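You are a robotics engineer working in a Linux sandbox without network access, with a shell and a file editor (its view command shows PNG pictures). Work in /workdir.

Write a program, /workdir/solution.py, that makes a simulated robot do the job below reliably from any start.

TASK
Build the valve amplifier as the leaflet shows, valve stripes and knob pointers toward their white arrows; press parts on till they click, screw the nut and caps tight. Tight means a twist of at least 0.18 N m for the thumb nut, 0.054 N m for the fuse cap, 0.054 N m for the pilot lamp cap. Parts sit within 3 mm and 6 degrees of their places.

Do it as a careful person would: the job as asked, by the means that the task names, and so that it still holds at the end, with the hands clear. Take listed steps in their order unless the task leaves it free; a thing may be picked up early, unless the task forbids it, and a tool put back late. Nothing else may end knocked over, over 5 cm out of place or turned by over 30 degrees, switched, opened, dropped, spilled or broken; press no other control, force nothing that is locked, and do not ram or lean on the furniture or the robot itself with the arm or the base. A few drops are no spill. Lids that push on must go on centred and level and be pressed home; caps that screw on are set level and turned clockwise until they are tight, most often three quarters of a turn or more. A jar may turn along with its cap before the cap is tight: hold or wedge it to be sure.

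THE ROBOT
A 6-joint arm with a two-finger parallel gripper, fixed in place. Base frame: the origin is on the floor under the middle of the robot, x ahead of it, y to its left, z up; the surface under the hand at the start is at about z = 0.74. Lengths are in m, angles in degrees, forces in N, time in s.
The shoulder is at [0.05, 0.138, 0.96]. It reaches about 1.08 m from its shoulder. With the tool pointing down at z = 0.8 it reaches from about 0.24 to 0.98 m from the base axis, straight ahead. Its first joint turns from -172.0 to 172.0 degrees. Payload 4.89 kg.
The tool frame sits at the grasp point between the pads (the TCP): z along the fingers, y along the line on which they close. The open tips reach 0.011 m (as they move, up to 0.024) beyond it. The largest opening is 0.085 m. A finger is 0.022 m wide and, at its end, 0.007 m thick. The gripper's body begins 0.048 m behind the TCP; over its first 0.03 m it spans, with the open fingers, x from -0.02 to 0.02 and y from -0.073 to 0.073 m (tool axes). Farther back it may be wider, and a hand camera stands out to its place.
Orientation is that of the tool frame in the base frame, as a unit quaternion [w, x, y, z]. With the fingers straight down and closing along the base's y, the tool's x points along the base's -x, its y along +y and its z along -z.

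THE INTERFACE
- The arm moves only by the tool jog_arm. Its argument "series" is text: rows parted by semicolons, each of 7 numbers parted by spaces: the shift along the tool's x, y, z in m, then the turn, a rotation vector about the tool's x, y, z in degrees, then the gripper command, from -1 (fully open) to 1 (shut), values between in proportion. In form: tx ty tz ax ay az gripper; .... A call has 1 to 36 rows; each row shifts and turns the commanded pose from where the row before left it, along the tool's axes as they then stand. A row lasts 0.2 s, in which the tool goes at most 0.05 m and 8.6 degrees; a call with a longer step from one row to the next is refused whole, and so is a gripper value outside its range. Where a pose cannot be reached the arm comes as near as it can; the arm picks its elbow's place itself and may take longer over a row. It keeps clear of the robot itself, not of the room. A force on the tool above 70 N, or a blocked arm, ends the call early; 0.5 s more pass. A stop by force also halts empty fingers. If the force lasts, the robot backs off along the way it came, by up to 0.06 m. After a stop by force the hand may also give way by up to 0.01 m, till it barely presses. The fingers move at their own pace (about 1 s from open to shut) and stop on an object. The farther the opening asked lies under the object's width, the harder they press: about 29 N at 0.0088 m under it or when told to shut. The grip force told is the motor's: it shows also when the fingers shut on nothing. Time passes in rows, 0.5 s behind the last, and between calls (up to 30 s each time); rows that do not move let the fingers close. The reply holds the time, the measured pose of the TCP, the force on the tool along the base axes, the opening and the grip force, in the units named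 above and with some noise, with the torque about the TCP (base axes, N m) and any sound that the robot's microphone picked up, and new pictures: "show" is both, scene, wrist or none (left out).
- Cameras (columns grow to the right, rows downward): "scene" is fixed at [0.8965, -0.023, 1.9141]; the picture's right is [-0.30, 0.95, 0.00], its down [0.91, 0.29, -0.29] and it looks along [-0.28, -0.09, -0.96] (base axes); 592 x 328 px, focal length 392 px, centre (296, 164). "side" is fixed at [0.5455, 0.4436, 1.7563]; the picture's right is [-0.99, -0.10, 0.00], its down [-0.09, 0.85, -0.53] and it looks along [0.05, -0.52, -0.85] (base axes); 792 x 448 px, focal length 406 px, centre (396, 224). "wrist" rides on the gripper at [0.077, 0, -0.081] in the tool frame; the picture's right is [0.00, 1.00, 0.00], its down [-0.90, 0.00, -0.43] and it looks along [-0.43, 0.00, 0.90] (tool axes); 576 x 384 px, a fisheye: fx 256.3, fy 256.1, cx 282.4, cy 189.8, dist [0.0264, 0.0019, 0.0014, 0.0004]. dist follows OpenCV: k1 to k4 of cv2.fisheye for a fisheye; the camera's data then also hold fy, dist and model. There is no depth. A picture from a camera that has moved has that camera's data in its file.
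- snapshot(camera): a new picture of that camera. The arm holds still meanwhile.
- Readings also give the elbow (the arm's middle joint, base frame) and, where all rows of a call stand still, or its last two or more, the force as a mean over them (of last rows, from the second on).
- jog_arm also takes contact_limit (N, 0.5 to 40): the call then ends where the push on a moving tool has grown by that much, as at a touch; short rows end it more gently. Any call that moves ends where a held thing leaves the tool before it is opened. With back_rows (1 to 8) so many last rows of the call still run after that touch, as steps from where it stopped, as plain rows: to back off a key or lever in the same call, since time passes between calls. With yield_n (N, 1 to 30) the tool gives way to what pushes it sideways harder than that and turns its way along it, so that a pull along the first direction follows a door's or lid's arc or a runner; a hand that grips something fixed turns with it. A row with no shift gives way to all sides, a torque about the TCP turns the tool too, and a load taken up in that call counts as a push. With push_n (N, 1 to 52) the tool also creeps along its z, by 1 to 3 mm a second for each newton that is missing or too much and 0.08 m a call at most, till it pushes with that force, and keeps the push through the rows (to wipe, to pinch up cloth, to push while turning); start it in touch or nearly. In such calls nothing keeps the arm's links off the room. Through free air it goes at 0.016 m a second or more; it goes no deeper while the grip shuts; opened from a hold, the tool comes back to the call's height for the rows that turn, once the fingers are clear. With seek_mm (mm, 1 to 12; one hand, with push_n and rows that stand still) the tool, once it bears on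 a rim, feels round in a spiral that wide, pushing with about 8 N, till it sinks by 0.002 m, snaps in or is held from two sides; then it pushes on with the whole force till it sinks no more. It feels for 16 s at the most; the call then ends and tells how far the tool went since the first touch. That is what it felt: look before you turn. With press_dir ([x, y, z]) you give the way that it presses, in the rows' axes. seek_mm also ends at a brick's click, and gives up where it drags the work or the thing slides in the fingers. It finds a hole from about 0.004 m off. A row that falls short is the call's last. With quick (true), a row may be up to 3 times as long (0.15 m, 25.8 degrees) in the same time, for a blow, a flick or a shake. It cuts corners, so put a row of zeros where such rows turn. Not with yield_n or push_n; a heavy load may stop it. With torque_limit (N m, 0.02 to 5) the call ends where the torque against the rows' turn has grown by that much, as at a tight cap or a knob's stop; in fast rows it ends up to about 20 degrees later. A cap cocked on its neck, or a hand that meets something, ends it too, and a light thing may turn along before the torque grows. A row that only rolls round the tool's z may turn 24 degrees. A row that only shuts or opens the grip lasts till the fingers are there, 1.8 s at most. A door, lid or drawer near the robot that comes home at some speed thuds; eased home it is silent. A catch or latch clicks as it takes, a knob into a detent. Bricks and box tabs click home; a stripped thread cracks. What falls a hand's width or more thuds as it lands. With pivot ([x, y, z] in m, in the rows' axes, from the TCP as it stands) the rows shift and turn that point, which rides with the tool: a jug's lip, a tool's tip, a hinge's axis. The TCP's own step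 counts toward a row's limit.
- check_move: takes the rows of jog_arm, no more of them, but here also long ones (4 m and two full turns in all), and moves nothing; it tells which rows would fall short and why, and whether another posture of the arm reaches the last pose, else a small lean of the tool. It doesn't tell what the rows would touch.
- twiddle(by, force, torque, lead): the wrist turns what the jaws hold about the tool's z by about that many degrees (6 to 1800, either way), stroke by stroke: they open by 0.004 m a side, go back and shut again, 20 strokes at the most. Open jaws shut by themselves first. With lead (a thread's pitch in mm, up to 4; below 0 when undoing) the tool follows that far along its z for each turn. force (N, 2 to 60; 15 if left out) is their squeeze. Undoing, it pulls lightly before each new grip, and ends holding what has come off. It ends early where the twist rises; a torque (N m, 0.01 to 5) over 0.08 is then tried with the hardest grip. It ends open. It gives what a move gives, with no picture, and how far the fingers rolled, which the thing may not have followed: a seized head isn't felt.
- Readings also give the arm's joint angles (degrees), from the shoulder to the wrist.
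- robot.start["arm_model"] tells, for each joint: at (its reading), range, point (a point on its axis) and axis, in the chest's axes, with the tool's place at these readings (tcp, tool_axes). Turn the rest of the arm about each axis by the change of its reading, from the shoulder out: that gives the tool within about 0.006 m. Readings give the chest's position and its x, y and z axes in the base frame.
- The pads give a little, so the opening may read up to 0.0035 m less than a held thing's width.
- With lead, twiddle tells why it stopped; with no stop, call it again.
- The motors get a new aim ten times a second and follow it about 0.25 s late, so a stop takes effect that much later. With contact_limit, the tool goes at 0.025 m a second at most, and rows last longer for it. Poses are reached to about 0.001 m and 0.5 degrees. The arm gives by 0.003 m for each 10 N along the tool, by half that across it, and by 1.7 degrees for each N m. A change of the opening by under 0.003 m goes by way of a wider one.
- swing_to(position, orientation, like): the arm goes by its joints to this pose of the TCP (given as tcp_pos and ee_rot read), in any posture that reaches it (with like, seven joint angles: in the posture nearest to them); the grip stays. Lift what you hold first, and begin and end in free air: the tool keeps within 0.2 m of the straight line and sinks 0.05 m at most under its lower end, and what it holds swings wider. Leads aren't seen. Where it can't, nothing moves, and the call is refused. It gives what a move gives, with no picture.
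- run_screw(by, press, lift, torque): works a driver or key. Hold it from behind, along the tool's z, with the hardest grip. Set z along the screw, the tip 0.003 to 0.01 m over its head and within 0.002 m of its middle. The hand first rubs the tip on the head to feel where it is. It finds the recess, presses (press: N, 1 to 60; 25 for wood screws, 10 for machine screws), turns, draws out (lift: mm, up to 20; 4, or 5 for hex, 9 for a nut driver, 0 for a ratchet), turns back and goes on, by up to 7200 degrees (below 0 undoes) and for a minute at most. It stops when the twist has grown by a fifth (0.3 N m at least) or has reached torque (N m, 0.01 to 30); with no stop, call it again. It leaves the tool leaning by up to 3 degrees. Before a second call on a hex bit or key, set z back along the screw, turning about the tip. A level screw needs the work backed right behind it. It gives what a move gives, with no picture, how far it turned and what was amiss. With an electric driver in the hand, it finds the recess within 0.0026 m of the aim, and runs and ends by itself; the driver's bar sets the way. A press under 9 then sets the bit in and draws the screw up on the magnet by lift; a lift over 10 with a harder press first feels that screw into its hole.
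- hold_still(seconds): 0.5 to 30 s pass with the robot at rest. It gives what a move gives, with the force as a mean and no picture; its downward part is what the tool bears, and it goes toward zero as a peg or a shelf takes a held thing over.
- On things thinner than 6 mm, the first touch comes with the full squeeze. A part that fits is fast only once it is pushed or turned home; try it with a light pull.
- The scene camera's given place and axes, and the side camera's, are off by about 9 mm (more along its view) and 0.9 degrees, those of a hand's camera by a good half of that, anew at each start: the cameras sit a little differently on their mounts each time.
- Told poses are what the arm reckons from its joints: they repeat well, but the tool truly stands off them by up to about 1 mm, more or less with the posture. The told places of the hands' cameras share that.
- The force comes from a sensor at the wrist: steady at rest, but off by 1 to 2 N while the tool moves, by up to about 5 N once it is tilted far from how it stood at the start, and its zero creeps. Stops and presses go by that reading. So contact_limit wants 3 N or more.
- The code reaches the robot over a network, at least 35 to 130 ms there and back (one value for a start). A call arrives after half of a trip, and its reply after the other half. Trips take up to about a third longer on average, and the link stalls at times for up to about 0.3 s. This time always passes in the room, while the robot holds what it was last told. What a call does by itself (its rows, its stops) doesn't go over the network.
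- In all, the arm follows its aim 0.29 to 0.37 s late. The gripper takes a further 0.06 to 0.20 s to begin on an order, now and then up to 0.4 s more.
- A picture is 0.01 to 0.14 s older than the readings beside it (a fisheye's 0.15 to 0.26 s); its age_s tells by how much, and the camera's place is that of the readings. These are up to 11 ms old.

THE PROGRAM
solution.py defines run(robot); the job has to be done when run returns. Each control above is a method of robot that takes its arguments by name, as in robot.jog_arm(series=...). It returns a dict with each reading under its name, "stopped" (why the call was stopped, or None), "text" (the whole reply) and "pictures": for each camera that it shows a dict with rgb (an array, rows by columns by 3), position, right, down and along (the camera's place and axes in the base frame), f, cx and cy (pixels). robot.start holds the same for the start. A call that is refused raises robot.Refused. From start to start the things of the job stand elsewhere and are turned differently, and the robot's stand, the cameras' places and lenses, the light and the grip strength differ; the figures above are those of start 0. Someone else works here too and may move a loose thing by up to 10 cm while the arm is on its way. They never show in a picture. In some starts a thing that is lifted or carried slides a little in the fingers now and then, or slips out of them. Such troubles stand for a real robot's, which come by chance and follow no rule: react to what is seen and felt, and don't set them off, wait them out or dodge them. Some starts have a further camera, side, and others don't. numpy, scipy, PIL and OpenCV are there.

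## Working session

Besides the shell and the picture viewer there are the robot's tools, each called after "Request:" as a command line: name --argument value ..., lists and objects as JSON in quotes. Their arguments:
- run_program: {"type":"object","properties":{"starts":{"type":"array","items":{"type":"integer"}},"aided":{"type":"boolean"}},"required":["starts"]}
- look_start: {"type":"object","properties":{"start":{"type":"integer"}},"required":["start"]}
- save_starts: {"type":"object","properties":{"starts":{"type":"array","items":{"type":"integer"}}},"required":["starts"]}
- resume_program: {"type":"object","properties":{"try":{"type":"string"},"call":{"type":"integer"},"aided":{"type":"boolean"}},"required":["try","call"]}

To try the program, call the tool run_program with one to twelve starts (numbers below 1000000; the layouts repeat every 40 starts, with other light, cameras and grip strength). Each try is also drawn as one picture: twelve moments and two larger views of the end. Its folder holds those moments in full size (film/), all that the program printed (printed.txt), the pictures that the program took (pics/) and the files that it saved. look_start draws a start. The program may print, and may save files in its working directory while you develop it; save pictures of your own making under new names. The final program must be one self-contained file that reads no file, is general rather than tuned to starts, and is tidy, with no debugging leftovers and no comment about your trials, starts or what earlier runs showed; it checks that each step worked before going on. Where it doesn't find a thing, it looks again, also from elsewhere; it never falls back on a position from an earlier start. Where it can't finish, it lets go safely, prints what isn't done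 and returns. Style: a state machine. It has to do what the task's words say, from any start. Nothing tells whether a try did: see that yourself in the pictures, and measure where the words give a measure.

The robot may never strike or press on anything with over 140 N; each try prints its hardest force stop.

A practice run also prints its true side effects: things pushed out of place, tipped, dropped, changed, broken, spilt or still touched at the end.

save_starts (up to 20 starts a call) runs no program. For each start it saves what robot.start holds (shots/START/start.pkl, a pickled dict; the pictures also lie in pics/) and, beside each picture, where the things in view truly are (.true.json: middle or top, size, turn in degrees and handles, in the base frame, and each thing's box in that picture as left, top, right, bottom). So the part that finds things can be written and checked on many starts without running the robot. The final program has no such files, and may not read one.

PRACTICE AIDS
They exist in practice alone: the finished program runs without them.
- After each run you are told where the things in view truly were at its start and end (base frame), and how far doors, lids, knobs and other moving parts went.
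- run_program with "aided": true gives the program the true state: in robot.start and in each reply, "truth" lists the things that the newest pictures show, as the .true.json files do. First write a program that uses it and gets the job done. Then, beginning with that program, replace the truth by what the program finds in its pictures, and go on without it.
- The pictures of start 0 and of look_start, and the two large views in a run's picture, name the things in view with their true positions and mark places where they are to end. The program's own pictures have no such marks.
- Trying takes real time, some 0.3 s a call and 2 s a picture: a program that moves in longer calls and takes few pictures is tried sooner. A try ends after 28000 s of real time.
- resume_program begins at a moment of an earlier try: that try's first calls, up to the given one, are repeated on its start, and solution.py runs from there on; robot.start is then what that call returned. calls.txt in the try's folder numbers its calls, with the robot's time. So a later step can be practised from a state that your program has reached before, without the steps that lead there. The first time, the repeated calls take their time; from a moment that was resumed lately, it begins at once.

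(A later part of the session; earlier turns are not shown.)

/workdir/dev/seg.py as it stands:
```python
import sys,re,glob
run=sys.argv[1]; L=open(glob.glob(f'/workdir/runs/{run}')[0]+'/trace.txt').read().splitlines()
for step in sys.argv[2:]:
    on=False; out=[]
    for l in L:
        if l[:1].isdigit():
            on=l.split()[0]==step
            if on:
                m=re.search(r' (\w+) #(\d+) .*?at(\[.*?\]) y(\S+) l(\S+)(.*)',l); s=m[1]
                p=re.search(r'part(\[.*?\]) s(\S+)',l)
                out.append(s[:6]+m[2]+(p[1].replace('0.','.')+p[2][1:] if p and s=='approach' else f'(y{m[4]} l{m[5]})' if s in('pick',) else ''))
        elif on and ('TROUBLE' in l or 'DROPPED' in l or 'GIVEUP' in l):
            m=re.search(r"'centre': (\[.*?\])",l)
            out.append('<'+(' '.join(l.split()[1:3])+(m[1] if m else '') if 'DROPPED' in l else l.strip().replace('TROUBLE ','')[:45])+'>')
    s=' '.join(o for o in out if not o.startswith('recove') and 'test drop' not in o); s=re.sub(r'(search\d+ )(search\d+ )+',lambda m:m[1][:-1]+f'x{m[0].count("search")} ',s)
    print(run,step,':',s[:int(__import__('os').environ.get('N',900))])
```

```bash
cd /workdir; for d in runs/040_*; do echo "$d torque=$(grep -c 'torque asked' $d/trace.txt) snaps=$(grep -c 'snap' $d/trace.txt) pops=$(grep -c 'pop' $d/trace.txt) thud=$(grep -c -i 'thud' $d/trace.txt) crack=$(grep -c -i 'crack' $d/trace.txt) trouble=$(grep -c TROUBLE $d/trace.txt)"; done; grep -h 'twi' runs/040_start40/trace.txt runs/040_start81/trace.txt | cut -c1-260; N=1500 python3 dev/seg.py 040_start81 5 11 19
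```

```text
runs/040_start40 torque=3 snaps=14 pops=0 thud=0 crack=0 trouble=0
runs/040_start77 torque=3 snaps=14 pops=0 thud=0 crack=0 trouble=1
runs/040_start78 torque=3 snaps=14 pops=0 thud=0 crack=0 trouble=0
runs/040_start79 torque=3 snaps=14 pops=0 thud=0 crack=0 trouble=0
runs/040_start80 torque=3 snaps=14 pops=0 thud=0 crack=0 trouble=0
runs/040_start81 torque=3 snaps=14 pops=0 thud=0 crack=0 trouble=1
runs/040_start83 torque=3 snaps=14 pops=0 thud=0 crack=0 trouble=0
runs/040_start84 torque=3 snaps=14 pops=0 thud=0 crack=0 trouble=0
      #71 twi F[0.1 0.3 1.4] w37.6 h36.1  rolled=1060.0
      #72 twi F[0.3 0.2 0.4] w37.6 h34.9  rolled=900.0
      #73 twi F[-0.2 -0.2 0.5] w37.6 h34.4 the twist at the wrist rose to the torque asked for rolled=203.0
      #123 twi F[-0.1 -0.3 0.0] w39.1 h7.2 the twist at the wrist rose to the torque asked for rolled=702.0
      #141 twi F[0.2 -0.1 0.7] w32.3 h16.5 the twist at the wrist rose to the torque asked for rolled=682.0
      #74 twi F[0.1 0.0 0.3] w37.9 h36.2  rolled=1080.0
      #75 twi F[-0.4 -0.1 1.3] w37.7 h33.5  rolled=920.0
      #76 twi F[-0.2 0.2 0.5] w37.7 h33.6 the twist at the wrist rose to the torque asked for rolled=181.0
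      #130 twi F[-0.6 0.0 0.5] w38.8 h6.8 the twist at the wrist rose to the torque asked for rolled=810.0
      #148 twi F[0.0 0.3 0.5] w32.1 h16.7 the twist at the wrist rose to the torque asked for rolled=698.0
040_start81 5 : approa108[1.016 -.339 .740].61 pick110(y-173 l32) set_do114 approa119[.575 -.285 .740].61 pick121(y-169 l-0) aim125 insert127 screw129 releas130 check132
040_start81 11 : approa219[.703 -.450 .740].66 pick221(y96 l-0) aim227 <the part has slipped out of the fingers> search229 approa231[.622 -.472 .755].66 pick233(y17 l45) set_do239 approa246[.555 -.370 .740].68 approa248[.555 -.369 .790].74 pick250(y15 l-45) set_do256 approa262[.558 -.318 .755].74 pick264(y60 l-45) set_do269 approa276[.535 -.355 .740].75 pick278(y60 l0) aim282 insert284 press287 releas288 check290
040_start81 19 : search426 approa428[.957 -.533 .740].69 pick430(y-47 l-38) set_do436 approa441[.715 -.310 .740].62 pick443(y-49 l0) aim447 insert449 press455 releas456 check458
```

View /workdir/runs/040_start81/film.png

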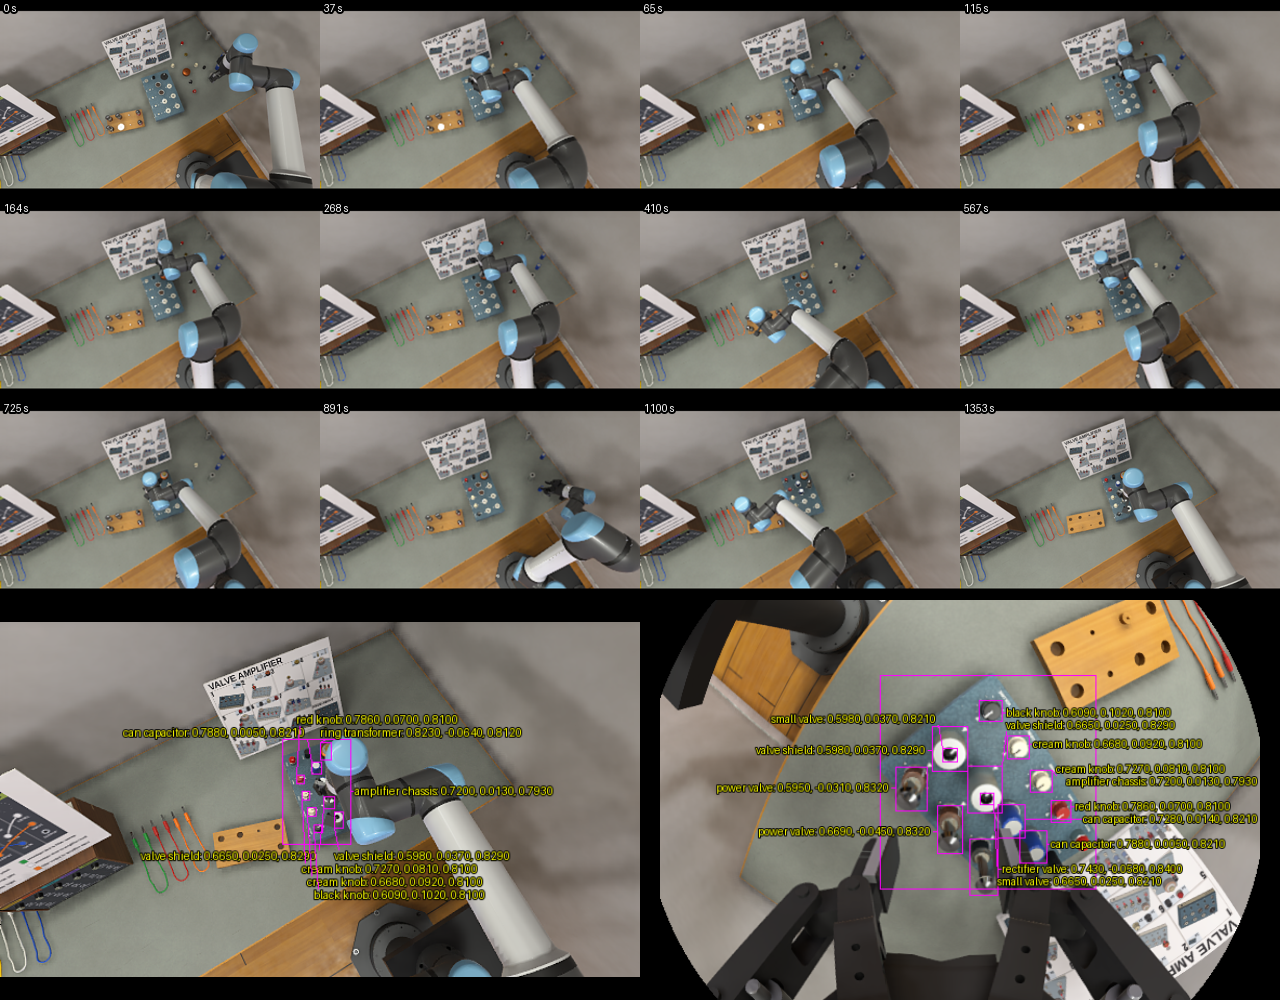

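```bash
cd /workdir && cat src/d_fit.py src/e_find.py
```

```text
# ---------------------------------------------------------------- fitting outlines to pictures

def circle(radius, centre, count=36):
    return along(np.arange(count) * 360.0 / count) * radius + centre


def sides(loop):
    """The segments of a closed line."""
    return np.stack([loop, np.roll(loop, -1, axis=0)], 1)


def rectangle(half, z=0.0):
    return np.array([(-half[0], -half[1], z), (half[0], -half[1], z), (half[0], half[1], z), (-half[0], half[1], z)])


def subdivided(segments, step):
    """Points about `step` apart on the segments, and the direction at each."""
    runs = segments[:, 1] - segments[:, 0]
    lengths = np.linalg.norm(runs, axis=1)
    ends = np.cumsum(lengths)
    marks = np.arange(step / 2, ends[-1], step)
    index = np.searchsorted(ends, marks)
    return segments[index, 1] - unit(runs[index]) * (ends[index] - marks)[:, None], unit(runs[index])


def solids(kind, whole):
    """The corners of each convex piece of a part."""
    return [np.vstack([circle(r, UP * z) for r, z in piece]) * MM for piece in kind.outline + kind.underside * whole]


def part_outline(kind, whole=False):
    """A function that gives the visible outline of a part, in the part's own axes."""
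    pieces = solids(kind, whole)

    def outline(view, pose):
        def nearness(piece):
            heights = piece[:, 2]
            return abs(eye - np.clip(eye, heights.min(), heights.max())), np.ptp(heights), piece[:, 0].max()

        eye, visible, cover = pose.to_local(view.at)[2], [], []
        for piece in sorted(pieces, key=nearness):
            pixels = view.project(pose.to_world(piece)).astype(np.float32)
            hull = cv2.convexHull(pixels, returnPoints=False)[:, 0]
            points, ways = subdivided(sides(piece[hull]), 1.5 / view.scale(pose.at))
            free = [all(cv2.pointPolygonTest(shape, pixel, True) < -0.5 for shape in cover)
                    for pixel in view.project(pose.to_world(points)).tolist()]
            visible.append((points[free], ways[free]))
            cover.append(pixels[hull])
        return tuple(np.vstack(column) for column in zip(*visible))
    return outline


def drawn_outline(*loops):
    """The same for lines that look alike from every side."""
    segments = np.vstack([sides(loop) for loop in loops])
    return lambda view, pose: subdivided(segments, 5.0 / view.scale(pose.at))


def align(views, outline, pose, x=0.0, y=0.0, z=0.0, yaw=0.0, lean=0.0, roll=0.0, pull=0.0):
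    """Moves the pose, within the spans given, to where its outline lies best on the edges.

    Gives that pose and a score from 0 to 1. `pull` is what a move by a whole span costs.
    """
    spans = np.array([x, y, z, *np.radians([yaw, lean, roll])])
    moved, score = np.zeros(6), 0.0
    for stage, pixels in enumerate((1.3, 0.45, 0.15)):
        seen = []
        for view in views:
            local, ways = outline(view, pose)
            shown = view.shows(pose.to_world(local))
            if shown.mean() > 0.25:
                chosen = np.flatnonzero(shown)[::1 if stage else 1 + shown.sum() // 130]
                seen.append((view, pose.to_world(local[chosen]), ways[chosen] @ pose.axes.T))
        if not seen:
            return pose, 0.0
        everything = np.vstack([points for _, points, _ in seen])
        middle, level = everything.mean(0), turn_z(pose.yaw).T
        lever = np.linalg.norm(everything - middle, axis=1).mean()
        step = pixels / np.mean([view.scale(pose.at) for view, _, _ in seen]) / np.repeat([1, lever], 3)
        reach = np.minimum(spans, 3 * step) if stage else spans
        moves = grid(*(steps(half, size) for half, size in zip(reach, step)))
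        scores = np.zeros(len(moves))
        for view, points, ways in seen:
            tangent = unit(view.project(points + MM * ways) - view.project(points))
            motions = np.stack([*np.broadcast_to(level[:, None], (3, *points.shape)),
                                *np.cross(level[::-1, None], points - middle)])
            normals = tangent[:, ::-1] * [1, -1]
            for batch in np.array_split(np.arange(len(moves)), 1 + len(moves) // 400):
                strength = view.edge_strength(points + np.tensordot(moves[batch], motions, 1), normals)
                scores[batch] += strength.sum(1) / len(everything)
        best = np.argmax(scores - pull * (((moved + moves) / np.maximum(spans, 1e-9)) ** 2).sum(1))
        moved, score = moved + moves[best], scores[best]
        turned = Pose(np.zeros(3), *pose.angles + np.degrees(moves[best, 3:]))
        pose = turned.shifted(middle + moves[best, :3] @ level - turned.to_world(pose.to_local(middle)))
    return pose, float(score)


def colour_share(views, kind, pose):
    """How much of the part, in this pose, has the part's colour."""
    def share(colour, radius, heights):
        points = pose.to_world(np.vstack([circle(radius, UP * z, 12) for z in heights]) * MM)
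        values = []
        for view in views:
            shown = view.shows(points)
            if kind.mark == "stripe":   # the far side of a valve's base is behind its glass
                distances = np.linalg.norm(points - view.at, axis=1).reshape(-1, 12)
                shown &= (distances < np.median(distances, axis=1, keepdims=True)).ravel()
            values += list(sample(view.colours[colour], view.project(points))[shown])
        return float(np.mean(values)) if values else 0.0

    radius, foot, top = kind.band
    if kind is SHIELD and not pose.lean:   # bright steel may mirror the room, but the hole in its top stays dark
        return max(share(kind.colour, radius, [top]), share("dark", 4, [top]) - 0.3)
    if kind is SHIELD and pose.lean == 180:   # all that shows of it mirrors the mat
        return 0.5
    return share(kind.colour, radius, np.linspace(foot, top, 5)[1:])


def grain(view, kind, pose):
    """How much more the lines on a part's side run along its axis than round it."""
    radius, foot, top = np.array(kind.band) * MM
    arc = along(heading(pose.to_local(view.at)) + steps(40.0, 10.0)) * radius
    side = pose.to_world(np.vstack([arc + UP * z for z in np.linspace(foot, top, 9)[2:-2]]))
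    ways = unit(view.project(side + MM * pose.axes[:, 2]) - view.project(side))
    return float(np.mean(view.edge_strength(side, ways[:, ::-1] * [1, -1]) - view.edge_strength(side, ways)))


def looks_reversed(view, kind, pose):
    """Whether a part that has the same outline either way round shows the camera the wrong end."""
    def tone(share, image=view.rgb[..., 1] + 8.0):
        points = pose.to_world(circle(share * kind.radius, UP * kind.height * (eye > 0)))
        return np.median(sample(image, view.project(points)))

    eye = unit(pose.to_local(view.at))[2]
    if kind is CAPACITOR:                           # its foot is blue, its top is not
        foot = tone(0.4, view.colours["blue"]) > 0.5
    elif kind is FUSE_CAP:                          # its foot is open, and darker than the rim
        foot = tone(0.86) > 1.45 * tone(0.4)
    elif kind is SHIELD and not pose.lean % 180:    # its foot is dark all over, its top only in the middle
        foot = tone(0.62) < 1.9 * tone(0.2)
    else:
        return False
    return abs(eye) > 0.3 and foot == (eye > 0)


def silhouette(view, pieces):
    """One where the picture shows any of these convex solids."""
    mask = np.zeros(view.rgb.shape[:2], np.uint8)
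    for piece in pieces:
        cv2.fillConvexPoly(mask, cv2.convexHull((16 * view.project(piece)).astype(np.int32)), 1, shift=4)
    return mask


def snugness(view, figure, part, hidden):
    """How much more of `figure` lies inside the part's silhouette than just outside, but for the `hidden` solids."""
    inside = silhouette(view, map(part.pose.to_world, solids(part.kind, whole=True)))
    outside = cv2.dilate(inside, np.ones((7, 7))) - cv2.dilate(inside, np.ones((3, 3)))
    free = 1 - silhouette(view, hidden)
    return cv2.mean(figure, inside * free)[0] - cv2.mean(figure, outside * free)[0]


def ridge(view, pose, strips, dark=False):
    """How much brighter (or darker) two inner strips are than the outer strip beside each, point by point."""
    light = np.log(blur(view.rgb[..., 1], 0.5) + 8) * (-1 if dark else 1)
    outer_a, inner_a, inner_b, outer_b = (sample(light, view.project(pose.to_world(strip * MM)), cv2.INTER_CUBIC)
                                          for strip in strips)
    return np.stack([inner_a - outer_a, inner_b - outer_b])


def read_mark(view, kind, pose):
    """The heading of a knob's pointer or a valve's stripe, and its contrast against what lies beside it."""
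    def pointer(angles, middles):
        line = middles[:, None] + along(angles)[:, None] * np.linspace(-4, 4, 14)[:, None] + UP * 20
        strips = [line + along(angles + 90.0)[:, None] * offset for offset in (-1.7, -0.4, 0.4, 1.7)]
        return ridge(view, pose, strips, kind.colour == "cream")

    if kind.mark == "pointer":
        angles = np.arange(0.0, 360.0, 2.0)
        rough = angles[pointer(angles, along(angles) * 5).mean((0, 2)).argmax()]
        turns, offsets = grid(steps(16.0, 0.25), steps(1.6, 0.08)).T
        angles = rough + turns
        rise = pointer(angles, along(rough) * 5 + along(rough + 90.0) * offsets[:, None])
    else:
        angles = heading(pose.to_local(view.at)) + steps(65.0, 0.5)
        rise = ridge(view, pose, [along(angles + offset)[:, None] * 16 + np.linspace(17, 29, 12)[:, None] * UP
                                  for offset in (-12, -4, 4, 12)])
    scores = rise.mean((0, 2))
    weights = np.maximum(scores - scores.max() + 0.1 * abs(scores.max()), 0) + 1e-12
    contrast = np.percentile(rise[:, scores.argmax()].min(0), 15)
    return pose.yaw + np.average(angles, weights=weights), float(contrast)


# ---------------------------------------------------------------- finding things

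class Plan:
    """Several views laid over each other as seen from straight above, but for what the `hidden` solids cover."""

    def __init__(self, views, centre=(0.62, -0.15), half=(0.55, 0.8), cell=0.005, hidden=()):
        self.views, self.cell = views, cell
        self.masks = [view.clear * (1 - silhouette(view, hidden)) for view in views]
        self.lines = xs, ys = [middle + steps(size, cell) for middle, size in zip(centre, half)]
        self.points = grid(xs, ys, [0.0]).reshape(len(xs), len(ys), 3)
        self.levels = {}

    def layer(self, colour, z):
        """The mean of a colour at this height, and where it was seen at all."""
        if z not in self.levels:
            points, self.levels[z] = self.points + UP * z, []
            for view, mask in zip(self.views, self.masks):
                pixels = view.project(points).astype(np.float32)
                weight = sample(mask, pixels) / np.linalg.norm(points - view.at, axis=2) ** 2
                self.levels[z].append((view, pixels, weight))
        total = sum(weight for _, _, weight in self.levels[z])
        mean = sum(sample(view.colours[colour], pixels) * weight for view, pixels, weight in self.levels[z])
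        return (mean / (total + 1e-6)).astype(np.float32), total > 0.1

    def spots(self, colour, z, size, allowed):
        """The places of patches of a colour with about this radius, the clearest first."""
        share = self.layer(colour, z)[0]
        response = blur(share, size / self.cell) - blur(share, 2.5 * size / self.cell)
        peaks = (response == ndimage.maximum_filter(response, 7)) & (response > 0.06) & allowed
        return self.points[peaks][np.argsort(-response[peaks])]

    def match(self, template, z, allowed=True):
        """The best pose for a template of (colour, height, points, weight), and its score from -1 to 1."""
        layers = [np.where(seen, 2 * mean - 1, 0).astype(np.float32)
                  for mean, seen in (self.layer(colour, height) for colour, height, _, _ in template)]
        size = int(max(np.linalg.norm(points, axis=1).max() for _, _, points, _ in template) / self.cell) + 1
        total = sum(abs(weight) for *_, weight in template)
        best = (None, -1.0)
        for yaw in np.arange(0.0, 360.0, 4.0):
            score = 0
            for layer, (_, _, points, weight) in zip(layers, template):
                cells = np.round(points @ turn_z(yaw).T / self.cell).astype(int) + size
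                kernel = np.zeros((2 * size + 1,) * 2, np.float32)
                np.add.at(kernel, (cells[:, 0], cells[:, 1]), weight / len(points) / total)
                score = score + cv2.filter2D(layer, -1, kernel, borderType=cv2.BORDER_CONSTANT)
            score = np.where(allowed, score, -1)
            if score.max() > best[1]:
                best = Pose(self.points.reshape(-1, 3)[score.argmax()] + UP * z, wrap(yaw)), float(score.max())
        return best


def patch(x, y, half_x, half_y):
    """Points that fill a rectangle given in millimetres."""
    return grid(x + steps(half_x, 4), y + steps(half_y, 4), [0]) * MM


def border(half, margin):
    return subdivided(sides(rectangle(half + margin)), 4 * MM)[0]


def best_run(values):
    """The stretch with the greatest sum: its start, its end and that sum."""
    sums = np.r_[0, np.cumsum(values)]
    end = int(np.argmax(sums - np.minimum.accumulate(sums)))
    start = int(np.argmin(sums[:end + 1]))
    return start, end, sums[end] - sums[start]


def find_table(views):
    """The rectangle that the mat fills best: its middle, and half its sides."""
    plan = Plan(views, cell=0.006)
    mat, seen = plan.layer("mat", TABLE)
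    points, gain = plan.points[seen], mat[seen] - 0.15
    best = (-np.inf,)
    for yaw in np.arange(-45.0, 45.0, 0.5):
        cells = np.floor(points @ turn_z(yaw) / plan.cell).astype(int)[:, :2]
        origin = cells.min(0)
        shape = np.ptp(cells, axis=0) + 1
        sums = np.bincount(np.ravel_multi_index((cells - origin).T, shape), gain, shape.prod()).reshape(shape)
        y0, y1 = 0, shape[1]
        for _ in range(2):
            x0, x1, _ = best_run(sums[:, y0:y1].sum(1))
            y0, y1, score = best_run(sums[x0:x1].sum(0))
        if score > best[0]:
            best = score, yaw, (np.array([(x0, y0), (x1, y1)]) + origin) * plan.cell
    _, yaw, (low, high) = best
    return Pose(turn_z(yaw) @ np.r_[(low + high) / 2, TABLE], yaw), (high - low) / 2


CHASSIS_OUTLINE = drawn_outline(rectangle(CHASSIS_HALF), *(circle(17, (x, y, 3.5)) * MM for x, y in SOCKETS),
                                *(circle(18.5, (x, y, 12)) * MM for x, y in CUPS))
RACK_OUTLINE = drawn_outline(rectangle(RACK_HALF))
LEAFLET_OUTLINE = drawn_outline(np.array([(-LEAFLET_HALF, 0, 0), (LEAFLET_HALF, 0, 0),
                                          (LEAFLET_HALF, LEAFLET_DEPTH, LEAFLET_HEIGHT),
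                                          (-LEAFLET_HALF, LEAFLET_DEPTH, LEAFLET_HEIGHT)]))


def find_chassis(plan):
    fittings = np.vstack([patch(x, y, 8, 8) for x, y in (*SOCKETS, *CUPS, BOLT)])
    pose, score = plan.match([("teal", CHASSIS_TOP, patch(0, 0, 156, 96), 2), ("teal", CHASSIS_TOP, fittings, -1),
                              ("teal", CHASSIS_TOP, border(CHASSIS_HALF, 0.012), -1)], CHASSIS_TOP)
    return align(plan.views, CHASSIS_OUTLINE, pose, x=0.01, y=0.01, yaw=4)[0] if score > 0.3 else None


def find_rack(plan, allowed):
    """The rack; the red-based valves tell which end is which."""
    def redness(candidate):
        points = candidate.to_world(np.vstack([circle(12, (96, y, 12), 12) for y in (-34, 34)]) * MM)
        return sum(sample(view.colours["red"] * view.clear, view.project(points)).sum() for view in plan.views)

    pose, score = plan.match([("wood", RACK_TOP, patch(0, 0, 118, 56), 2),
                              ("wood", RACK_TOP, border(RACK_HALF, 0.012), -1)], RACK_TOP, allowed)
    if score < 0.2:
        return None
    pose, _ = align(plan.views, RACK_OUTLINE, pose, x=0.01, y=0.01, yaw=4)
    return max(pose, replace(pose, yaw=wrap(pose.yaw + 180.0)), key=redness)


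def find_leaflet(views, chassis, allowed):
    """The leaflet; the chassis is left out of the pictures, as its fittings look like print."""
    plan = Plan(views, hidden=[chassis.to_world(np.vstack([border(CHASSIS_HALF, 0.006) - UP * z for z in (0, 0.056)]))])
    template = [("print", TABLE, patch(0, -25, 200, 8), -2), ("print", TABLE, patch(0, 25, 200, 8), 1)]
    for share in (0.15, 0.5, 0.85):
        y, z = LEAFLET_DEPTH * share / MM, TABLE + LEAFLET_HEIGHT * share
        template += [("print", z, patch(0, y, 190, 4), 1.5),
                     ("print", z, np.vstack([patch(x, y, 8, 4) for x in (-235, 235)]), -1)]
    for x, share in ((-150, 0.73), (152, 0.16)):
        template.append(("teal", TABLE + LEAFLET_HEIGHT * share, patch(x, LEAFLET_DEPTH * share / MM, 32, 4), 1))
    pose, score = plan.match(template, TABLE, allowed)
    return align(views, LEAFLET_OUTLINE, pose, x=0.025, y=0.025, yaw=5)[0] if score > 0.3 else None


def sight_arrows(view, chassis, span):
    """The numbers of the white arrows that show in a view, and the pixel of each one's middle."""
    pose, _ = align([view], CHASSIS_OUTLINE, chassis, x=span, y=span, yaw=100 * span)
    if span > 0.01:
        pose, _ = align([view], CHASSIS_OUTLINE, pose, x=0.007, y=0.007, z=0.016, yaw=0.6)
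    window = grid(steps(6.4, 0.2), steps(6.4, 0.2), [0]).reshape(65, 65, 3) * MM
    rim = np.pad(np.zeros((59, 59), bool), 3, constant_values=True)
    red = view.rgb[..., 0].astype(np.float32)
    found = []
    for number, arrow in enumerate(ARROWS):
        points = pose.to_world(arrow + window)
        pixels = view.project(points)
        values = sample(red, pixels)
        ground = np.median(values)
        rise = values[22:43, 22:43].max() - ground
        if not view.shows(points).all() or rise < 35 or (sample(view.colours["teal"], pixels)[rim] > 0.3).mean() < 0.8:
            continue
        labels, _ = ndimage.label(values > ground + rise / 2)
        blob = labels == labels[22:43, 22:43].flat[values[22:43, 22:43].argmax()]
        if 12 < blob.sum() * 0.04 < 40 and not blob[rim].any():
            weight = np.clip(values - ground - 0.2 * rise, 0, None) * ndimage.binary_dilation(blob, iterations=5)
            found.append((number, np.average(pixels.reshape(-1, 2), axis=0, weights=weight.ravel())))
    return found


def calibrate(views, camera, chassis):
    """Works out the camera's mount and the chassis's pose together. Gives the pose and the typical miss."""
    for span in (0.024, 0.004, 0.002):
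        sights = [(view, *map(np.array, zip(*found))) for view in views
                  if (found := sight_arrows(view, chassis, span))]
        if sum(len(numbers) for _, numbers, _ in sights) < 20:
            raise Trouble("too few arrows show on the chassis")

        def misses(x):
            camera.mount = x[:6]
            arrows = Pose(x[6:9], x[9]).to_world(ARROWS)
            errors = [(view.project(arrows[numbers]) - pixels).ravel() for view, numbers, pixels in sights]
            return np.concatenate([*errors, x[3:6] / 0.05, [(x[8] - CHASSIS_TOP) / MM * 3]])

        fit = least_squares(misses, np.r_[camera.mount, chassis.at, chassis.yaw], loss="soft_l1", f_scale=0.3,
                            x_scale=[MM] * 3 + [0.003] * 3 + [MM] * 3 + [0.3])
        camera.mount, chassis = fit.x[:6], Pose(fit.x[6:9], fit.x[9])
    return chassis, float(np.median(np.abs(fit.fun)))


def relocate(view, chassis, near):
    """The chassis's pose in this view, truest round the point `near`; None if it isn't where it was."""
    found = sight_arrows(view, chassis, 0.004)
    if not found:
        return None
    numbers, pixels = map(np.array, zip(*found))
    weights = 1 / np.hypot(1, spacing(chassis.to_world(ARROWS[numbers]), near) / 0.07)

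    def pose(x):
        return Pose(chassis.at + [x[0] * MM, x[1] * MM, 0], chassis.yaw + x[2])

    def misses(x):
        errors = view.project(pose(x).to_world(ARROWS[numbers])) - pixels
        return np.r_[(errors * weights[:, None]).ravel(), 0.5 * x[2]]

    fit = least_squares(misses, np.zeros(3), loss="soft_l1", f_scale=0.3)
    return pose(fit.x) if np.median(np.abs(fit.fun[:-1])) < 0.6 else None
```

```bash
cd /workdir && cat src/k_kin.py src/l_world.py
```

```text
# ---------------------------------------------------------------- the arm

SHOULDER = np.array([0.06, 0.0, 0.96])
UPPER_ARM, FOREARM, WRIST_SIDE, WRIST_LINK, HAND_LENGTH = 0.425, 0.392, 0.134, 0.1, 0.242
FULL_OPENING, FINGER_WIDTH = 0.0853, 0.022
SQUEEZE, RELEASE = 0.014, 0.009   # how far the fingers are told to go under a part's width, and over it


def tip_reach(opening):
    """How far the finger tips stand beyond the TCP."""
    return float(np.interp(opening, [0.021, 0.0425, 0.064, FULL_OPENING], [0.0242, 0.0224, 0.0182, 0.0111]))


def finger_boxes(opening):
    """Lowest and highest corners of boxes round the fingers, from the TCP, with z up the hand."""
    half, tip = opening / 2 / MM, -tip_reach(opening) / MM
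    right = [((-11, half, tip), (11, half + 8, tip + 19)), ((-11, half, tip + 19), (11, half + 14, tip + 38)),
             ((-14, half, tip + 38), (14, half + 31, tip + 60)), ((-20, half, 46), (20, 60 + 0.32 * half, 80))]
    return [np.sort(np.array(box) * [1, side, 1], axis=0) * MM for box in right for side in (1, -1)]


CAMERA_AT = np.array([-77, 0, 81]) * MM
PALM_BOX = np.array([(-30, -42, 64), (30, 42, 80)]) * MM   # what the palm hides from the camera
BODY_BOXES = np.array([[(-20, -42, 48), (20, 42, 80)], [(-22, -64, 80), (22, 64, 110)],
                       [(-38, -38, 78), (38, 38, 140)], [(-98, -20, 74), (-38, 20, 125)],
                       [(38, -25, 85), (58, 25, 140)]]) * MM


@lru_cache(maxsize=64)
def hand_points(opening):
    """Points on the surface of the hand, from the TCP."""
    points = []
    for low, high in [*finger_boxes(opening), *BODY_BOXES]:
        step = 0.006 if low[2] < 0.02 else 0.014
        box = grid(*(np.linspace(a, b, 2 + int((b - a) / step)) for a, b in zip(low, high)))
        points.append(box[(np.isclose(box, low) | np.isclose(box, high)).sum(1) >= 1 + (box[:, 2] > low[2])])
    return np.vstack(points)


@dataclass
class Posture:
    """Angles of four of the joints, and spheres (x, y, z, radius) that together hold the arm."""
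    base: float
    elbow: float
    wrist: float
    twist: float
    spheres: np.ndarray


def base_angle(hub):
    """The first joint's angle that brings the wrist's hub to this point."""
    return heading(hub - SHOULDER) - np.degrees(np.arcsin(WRIST_SIDE / max(spacing(hub, SHOULDER), WRIST_SIDE)))


def posture(pose):
    """The elbow-up posture that reaches a tool pose with room to spare, or None."""
    tool_x, _, tool_z = pose.tool_axes.T
    hub = pose.at - HAND_LENGTH * tool_z
    if spacing(hub, SHOULDER) < 0.25:
        return None
    base = base_angle(hub)
    ahead, left = along(base), along(base + 90.0)
    link = unit(np.cross(tool_z, left))
    span = hub - WRIST_LINK * link - WRIST_SIDE * left - SHOULDER
    cosine = (span @ span - UPPER_ARM ** 2 - FOREARM ** 2) / (2 * UPPER_ARM * FOREARM)
    elbow = np.degrees(np.arccos(np.clip(cosine, -1, 1)))
    wrist = np.degrees(np.arccos(tool_z @ left))
    twist = np.degrees(np.arctan2(np.cross(tool_x, link) @ tool_z, -link @ tool_x))
    if not (15 < elbow < 152 and 35 < wrist < 145 and abs(twist) < 172):
        return None
    bend = np.radians(elbow)
    upper = np.arctan2(span @ ahead, span[2]) - np.arctan2(FOREARM * np.sin(bend), UPPER_ARM + FOREARM * np.cos(bend))
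    joint = SHOULDER + UPPER_ARM * (ahead * np.sin(upper) + UP * np.cos(upper))
    end = SHOULDER + span
    capsules = [(joint + 0.02 * left, joint + 0.14 * left, 0.06), (joint, end, 0.045),
                (end - 0.015 * left, end + 0.13 * left, 0.045), (hub - 0.11 * link, hub + 0.01 * link, 0.045),
                (hub - 0.02 * tool_z, hub + 0.11 * tool_z, 0.043)]
    spheres = [np.c_[np.linspace(a, b, 2 + int(np.linalg.norm(b - a) / 0.04)),
                     np.full(2 + int(np.linalg.norm(b - a) / 0.04), r)] for a, b, r in capsules]
    return Posture(base, elbow, wrist, twist, np.vstack(spheres))


def unwound(pose):
    """The same pose, its yaw counted the way the last joint has to turn to get there."""
    joints = posture(pose)
    if joints is None:
        return pose
    near = joints.base - joints.twist
    return replace(pose, yaw=near + wrap(pose.yaw - near))


def close(a, b, distance, angle):
    return np.linalg.norm(a.at - b.at) < distance and np.abs(a.angles - b.angles).sum() < angle


def between(start, end, step, turn=7.0):
    """Evenly spaced poses after `start`, up to and with `end`."""
    angle = np.abs(end.angles - start.angles).sum()
    count = int(np.ceil(max(np.linalg.norm(end.at - start.at) / step, angle / turn, 1) - 1e-6))
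    return [Pose(start.at + (end.at - start.at) * t, *start.angles + (end.angles - start.angles) * t)
            for t in np.arange(1, count + 1) / count]


# ---------------------------------------------------------------- what stands where

# The fittings on the chassis, as upright cylinders (x, y, radius, top).
FIXTURES = np.array([(*BOLT, 3, 50), (*LAMP_HOLDER, 13, 13), (*FUSE_HOLDER, 10.3, 24),
                     *((*at, 4, 16) for at in SHAFTS), *((*at, 18.5, 12) for at in CUPS),
                     *((*at, 17, 4) for at in SOCKETS)]) * MM
FAINT = 0.22   # the least score at which a fallen part counts as seen


@dataclass(eq=False)
class Part:
    """A part of the kit. Its pose is that of its foot, with x toward its mark."""
    kind: Kind
    pose: Pose
    place: str = "loose"     # or in the rack, in the hand, lost, or on the chassis
    score: float = 0.0
    contrast: float = None   # that of its mark, once it has been seen from close by
    fallen: bool = False     # it has had a fall, and may stand or lie in any way

    def point(self, share):
        """The point of its axis at this share of its height."""
        return self.pose.to_world(UP * self.kind.height * share)

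    @property
    def posts(self):
        """Upright cylinders (x, y, radius, top) that together hold it."""
        if not self.pose.lean:
            return np.array([(*self.pose.at[:2], radius, self.pose.at[2] + top) for radius, top in self.kind.hull])
        radius, top = self.kind.radius, self.kind.radius * np.hypot(*self.pose.axes[:2, 2])
        return np.array([(x, y, radius, z + top) for x, y, z in map(self.point, np.linspace(0, 1, 7))])

    def overlaps(self, other):
        return bool((spacing(self.posts[:, None], other.posts) < self.posts[:, 2:3] + other.posts[:, 2]).any())


def box_gap(points, pose, half):
    """How far points are from a box that stands under `pose`."""
    local = pose.to_local(points)
    return np.maximum(np.max(np.abs(local[..., :2]) - half, axis=-1), local[..., 2])


class World:
    """The table, the furniture on it, and the parts."""

    def __init__(self):
        self.table = self.table_half = self.chassis = self.rack = self.leaflet = None
        self.parts = []
        self.bare = None      # points of the table with nothing on or near them at the outset
        self.clutter = None   # a function: how far places are covered by things that are no parts

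    @property
    def loose(self):
        return [part for part in self.parts if part.place == "loose"]

    @property
    def boxes(self):
        """The chassis and the rack, as far as they have been found, each with half its sides."""
        return [(pose, half) for pose, half in ((self.chassis, CHASSIS_HALF), (self.rack, RACK_HALF)) if pose]

    def forget(self, part):
        self.parts = [other for other in self.parts if other is not part]

    def without(self, *parts):
        """A copy of the world in which these parts are missing."""
        world = copy.copy(self)
        world.parts = [part for part in self.parts if part not in parts]
        return world

    def carry_along(self, place, new):
        """Sets a new pose for the chassis or the rack; the parts on it go with it."""
        old = getattr(self, place)
        for part in self.parts:
            if part.place == place:
                part.pose = Pose(new.to_world(old.to_local(part.pose.at)), part.pose.yaw + new.yaw - old.yaw)
        setattr(self, place, new)

    def in_rack(self, slot):
        return Pose(self.rack.to_world(np.array(slot) * MM), self.rack.yaw - 90.0)

    def sort_twins(self):
        """Of a cap and a knob that look alike, the cap is the one that shows the least of a pointer."""
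        def contrast(part):
            return TWIN_CONTRAST + (0.01 if part.kind.mark else -0.01) if part.contrast is None else part.contrast

        for cap, knob in TWINS:
            twins = [part for part in self.loose if part.kind in (cap, knob) and not part.pose.lean]
            wanted = not any(part.kind is cap and part not in twins for part in self.parts)
            for rank, part in enumerate(sorted(twins, key=contrast)):
                plain = len(twins) > 1 or part.contrast is None or part.contrast < TWIN_CONTRAST
                part.kind = cap if rank == 0 and plain and wanted else knob

    def floor(self, points):
        """The height of what is under the points: the table, the rack or the chassis."""
        height = np.full(np.shape(points)[:-1], TABLE)
        for pose, half in self.boxes:
            height = np.where((np.abs(pose.to_local(points)[..., :2]) < half).all(-1), pose.at[2], height)
        return height

    def inside_table(self, points):
        return np.min(self.table_half - np.abs(self.table.to_local(points)[..., :2]), axis=-1)

    def map_table(self, plan):
        """Notes where the table is bare, and where it is covered by something other than the kit."""
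        mat, seen = plan.layer("mat", TABLE)
        bare = (blur(mat * seen, 5) > 0.93) & (self.inside_table(plan.points) > 0.04)
        self.bare = plan.points[bare][::5] + UP * TABLE
        covered = (blur(mat, 3) < 0.15) & seen
        for pose, half in self.boxes:   # these hide a strip of the table
            covered &= box_gap(plan.points, pose, half) > 0.07
        for part in self.loose:
            covered &= spacing(plan.points, part.pose.at) > part.kind.radius + 0.03
        covered = ndimage.binary_dilation(covered, iterations=4).astype(float)
        self.clutter = RegularGridInterpolator(plan.lines, covered, bounds_error=False, fill_value=1.0)

    def in_work_area(self, points):
        """On the table, within reach, and not among the things that stand past the rack."""
        past_rack = (points - self.rack.at) @ unit((self.rack.at - self.chassis.at) * [1, 1, 0])
        return (self.inside_table(points) > 0) & (past_rack < 0.14) & (spacing(points, SHOULDER) < 1.1)

    def wall_gap(self, points):
        """How far points are inside the table's edges; a wall may stand a little past any but the robot's."""
        local, robot = (self.table.to_local(p)[..., :2] for p in (points, np.zeros(3)))
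        gaps, robot_gaps = (np.concatenate([self.table_half - p, self.table_half + p], -1) for p in (local, robot))
        return np.delete(gaps, robot_gaps.argmin(), axis=-1).min(-1)

    def furniture_gap(self, points):
        gaps = [np.ones(points.shape[:-1]), *(box_gap(points, pose, half) for pose, half in self.boxes)]
        if self.leaflet:
            x, y, z = np.moveaxis(self.leaflet.to_local(points), -1, 0)
            face = (z * LEAFLET_DEPTH - y * LEAFLET_HEIGHT) / np.hypot(LEAFLET_DEPTH, LEAFLET_HEIGHT)
            limits = [np.abs(x) - LEAFLET_HALF, face, y - LEAFLET_DEPTH - 0.01, z - LEAFLET_HEIGHT]
            gaps.append(np.max(limits, axis=0) - 0.004)
        return np.min(gaps, axis=0)

    def posts(self, ignoring=None):
        """Parts and fittings as upright cylinders (x, y, radius, top), but not those at the point `ignoring`."""
        things = [(part.pose.at, part.posts) for part in self.parts if part.place != "hand"]
        for x, y, radius, top in FIXTURES if self.chassis else ():
            at = self.chassis.to_world([x, y, top])
            things.append((at, [(*at[:2], radius, at[2])]))
        kept = [rows for at, rows in things if ignoring is None or spacing(at, ignoring) > 0.008]
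        return np.vstack([np.zeros((0, 4)), *kept])

    def gap(self, points, ignoring=None):
        """How far each point is from everything but the table top."""
        posts = self.posts(ignoring)
        to_posts = np.maximum(spacing(points[..., None, :], posts) - posts[:, 2], points[..., 2:] - posts[:, 3])
        gaps = [to_posts.min(-1, initial=1.0), self.furniture_gap(points), self.wall_gap(points) + 0.008]
        return np.min(gaps, axis=0)

    def room(self, tool, opening, ignoring=None, load=np.zeros((0, 3))):
        """The least gap round the arm, the hand and its load in a pose; below zero if it can't be there."""
        joints = posture(tool)
        if joints is None:
            return -1.0
        hand = tool.to_world(np.vstack([hand_points(round(opening, 3)), load]))
        if hand[:, 2].min() < TABLE + MM:
            return -1.0
        centres, radii = joints.spheres[:, :3], joints.spheres[:, 3]
        links = np.minimum(self.gap(centres), centres[:, 2] - TABLE) - radii - 0.008
        return float(min(self.gap(hand, ignoring).min(), links.min()))

    def in_sight(self, view, point):
        """Whether a point is in the picture, and not behind the furniture or the parts that stand on that."""
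        if not view.shows(point[None])[0]:
            return False
        return self.without(*self.loose).gap(np.linspace(point, view.at, 60)[1:], point).min() > 0


def seat_point(world, step, height=None):
    return world.chassis.to_world(np.array([*step.spot, step.seat if height is None else height]) * MM)


def examine(views, world, kind, near, **spans):
    """Fits a part near this pose in the views that show it best."""
    middle = near.to_world(UP * kind.height * 0.7)
    views = sorted((view for view in views if world.in_sight(view, middle)), key=lambda view: -view.scale(middle))[:3]
    pose, score = align(views, part_outline(kind, whole=bool(near.lean)), near, **spans)
    if views and kind.square and pose.lean % 180:
        score *= ramp(grain(views[0], kind, pose), -0.6, 0.15)
    return Part(kind, pose, score=float(score * ramp(colour_share(views, kind, pose), -0.2, 0.5)))


def find_loose(views, world, centre, half):
    """All that looks like a loose part standing on the table, the likeliest first."""
    plan = Plan(views, centre, half, cell=0.004)
    free = (world.inside_table(plan.points) > 0.008) & (world.furniture_gap(plan.points + UP * (TABLE + 0.01)) > 0)
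    found = []
    for kind in LOOSE:
        cues = [(kind.colour, 0.012, 0.6 * kind.radius)]
        if kind is CAPACITOR:
            cues = [(kind.colour, 0.028, kind.radius)]
        if kind is SHIELD:
            cues = [(kind.colour, kind.height, 0.012), ("hollow", kind.height, 0.005)]
        span = 0.008 + 0.15 * kind.height
        found += [examine(views, world, kind, Pose(point + UP * TABLE), x=span, y=span)
                  for colour, height, size in cues for point in plan.spots(colour, TABLE + height, size, free)[:12]]
    kept = []
    for part in sorted(found, key=lambda part: -part.score):
        if not any(map(part.overlaps, kept)):
            kept.append(part)
    return kept


def credit(view, world, figure, fit):
    """A fit's score, weighed by how well the part then fills the `figure` and keeps out of the furniture."""
    kind, middle, score = fit.kind, fit.point(0.5), fit.score
    if kind.mark == "pointer" and not fit.pose.lean:
        score += 0.3 * np.clip(read_mark(view, kind, fit.pose)[1], 0, 0.5)
    boxes = [pose.to_world(np.vstack([rectangle(half + MM, z) for z in (0, TABLE - pose.at[2])]))
             for pose, half in world.boxes if world.floor(middle) == TABLE]
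    room = world.furniture_gap(middle) / min(kind.radius, kind.height / 2)
    return float(score * ramp(snugness(view, figure, fit, boxes), -0.1, 0.7) * ramp(room, -1.0, 0.8))


def find_fallen(view, world, kind, centre, half):
    """Fits of a part that may stand or lie in any way on the table, the rack or the chassis."""
    def corners(x, y, radius, top):
        return np.vstack([circle(radius + MM, (x, y, z), 12) for z in (world.floor(np.array([x, y, 0])), top)])

    def beside(posts):
        return view.clear * (1 - silhouette(view, [corners(*post) for post in posts]))

    unknown = beside(world.posts())
    if kind in (TRANSFORMER, CAPACITOR):   # no fitting has their colour, so they can be made out in front of one
        unknown = np.maximum(unknown, view.colours[kind.colour] * beside(p for part in world.parts for p in part.posts))
    figure = unknown * (1 - np.max([view.colours[ground] for ground in ("mat", "teal", "wood")], axis=0))
    model, region = kind, unknown
    if kind.colour == "black":   # its top may gleam, and a shadow is as dark as its side
        model, region = replace(kind, colour="gloss"), figure
    view.colours["sought"] = region * view.colours[model.colour]
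    plan = Plan([view], centre[:2], (half, half), cell=0.003)
    floors, (radius, foot, top) = world.floor(plan.points), np.array(kind.band) * MM
    attitudes = [(lean, yaw) for lean in (0, *kind.tilts) for yaw in range(0, 360, 20 if lean % 180 else 360)]
    span, fits = 0.004 + 0.2 * (top - foot), []
    for floor in np.unique(floors):
        level = floor + min(kind.radius, kind.height)
        free = (floors == floor) & world.in_work_area(plan.points) & (world.furniture_gap(plan.points + UP * level) > 0)
        free &= (floor > TABLE) | (world.clutter(plan.points[..., :2]) < 0.5)
        for spot in plan.spots("sought", level, radius, free)[:3]:
            ray = spot + UP * level - view.at
            for lean, yaw in attitudes:
                pose = kind.resting(spot + UP * floor, yaw, lean)
                seen = pose.to_world(UP * (top if kind is SHIELD and not lean else (foot + top) / 2)) - view.at
                fits.append(examine([view], world, model, pose.shifted(ray * seen[2] / ray[2] - seen),
                                    x=span, y=0.007, yaw=12 if lean % 180 else 0))
    return [Part(kind, fit.pose, score=credit(view, world, figure, fit)) for fit in fits]


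def find_lost(view, world, step, point, empty):
    """A step's part that has fallen: round this point, on to its own fitting, or back into the rack.

    A fit counts for less at the `empty` places, which have already been tried for it in vain.
    """
    kind, half = step.kind, (step.entry - step.seat) / 2
    fitting = Pose(seat_point(world, step, step.seat + half), world.chassis.yaw + step.facing)
    fits = [examine([view], world, kind, fitting, x=0.002, y=0.002, z=(half + 1) * MM)]
    for slot in (world.in_rack(slot) for sort, slot in RACK_SLOTS if sort is kind):
        if all(spacing(slot.at, part.pose.at) > 0.01 for part in world.parts):
            fits.append(examine([view], world, kind, slot, x=0.002, y=0.002))
    fits = [fit for fit in fits if fit.score > 0.3] + find_fallen(view, world, kind, point, 0.22)
    for fit in fits:
        fit.score *= 0.6 ** sum(spacing(fit.point(0.5), at) < 0.006 for at in empty)
        fit.fallen = True
    return max((fit for fit in fits if fit.score > FAINT), key=lambda fit: fit.score, default=None)


def find_near(view, world, part):
    """The best fit of a part that may have rolled or toppled; where it was thought to be counts for more."""
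    same = examine([view], world, part.kind, part.pose, x=0.008, y=0.008, yaw=15 if part.pose.lean % 180 else 0)
    fits = find_fallen(view, world.without(part), part.kind, part.point(0.5), 0.07)
    best = max(fits, key=lambda fit: fit.score, default=same)
    best = best if best.score > 1.08 * same.score else same
    if looks_reversed(view, part.kind, best.pose):
        best.pose = Pose(best.point(1), best.pose.yaw + 180.0, 180.0 - best.pose.lean)
    return best if best.score > FAINT else None


def displaced(view, world):
    """The loose parts that do not show where they were."""
    return [part for part in world.loose if world.in_sight(view, part.point(0.5))
            and examine([view], world, part.kind, part.pose, x=0.004, y=0.004).score < FAINT]


def refresh(views, world, centre, half):
    """Brings the list of loose parts up to date with these views. Gives the doubtful finds."""
    for part in world.loose:
        showing = [view for view in views if world.in_sight(view, part.point(0.5))]
        middle = circle(0.005, part.point(0.5))
        bare = [sample(view.colours["mat"], view.project(middle)).mean() > 0.8 for view in showing]
        if bare and all(bare) and examine(showing, world, part.kind, part.pose, x=0.005, y=0.005).score < 0.3:
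            world.forget(part)
    doubtful = []
    for found in find_loose(views, world, centre, half):
        same = next(filter(found.overlaps, world.loose), None)
        if found.score < 0.43:
            doubtful += [] if same else [found]
        elif not same:
            world.parts.append(found)
        elif same.kind in LOOSE and same.kind.colour == found.kind.colour and not same.pose.lean \
                and spacing(same.pose.at, found.pose.at) > 0.004:
            same.pose, same.score = found.pose, found.score
    return doubtful
```

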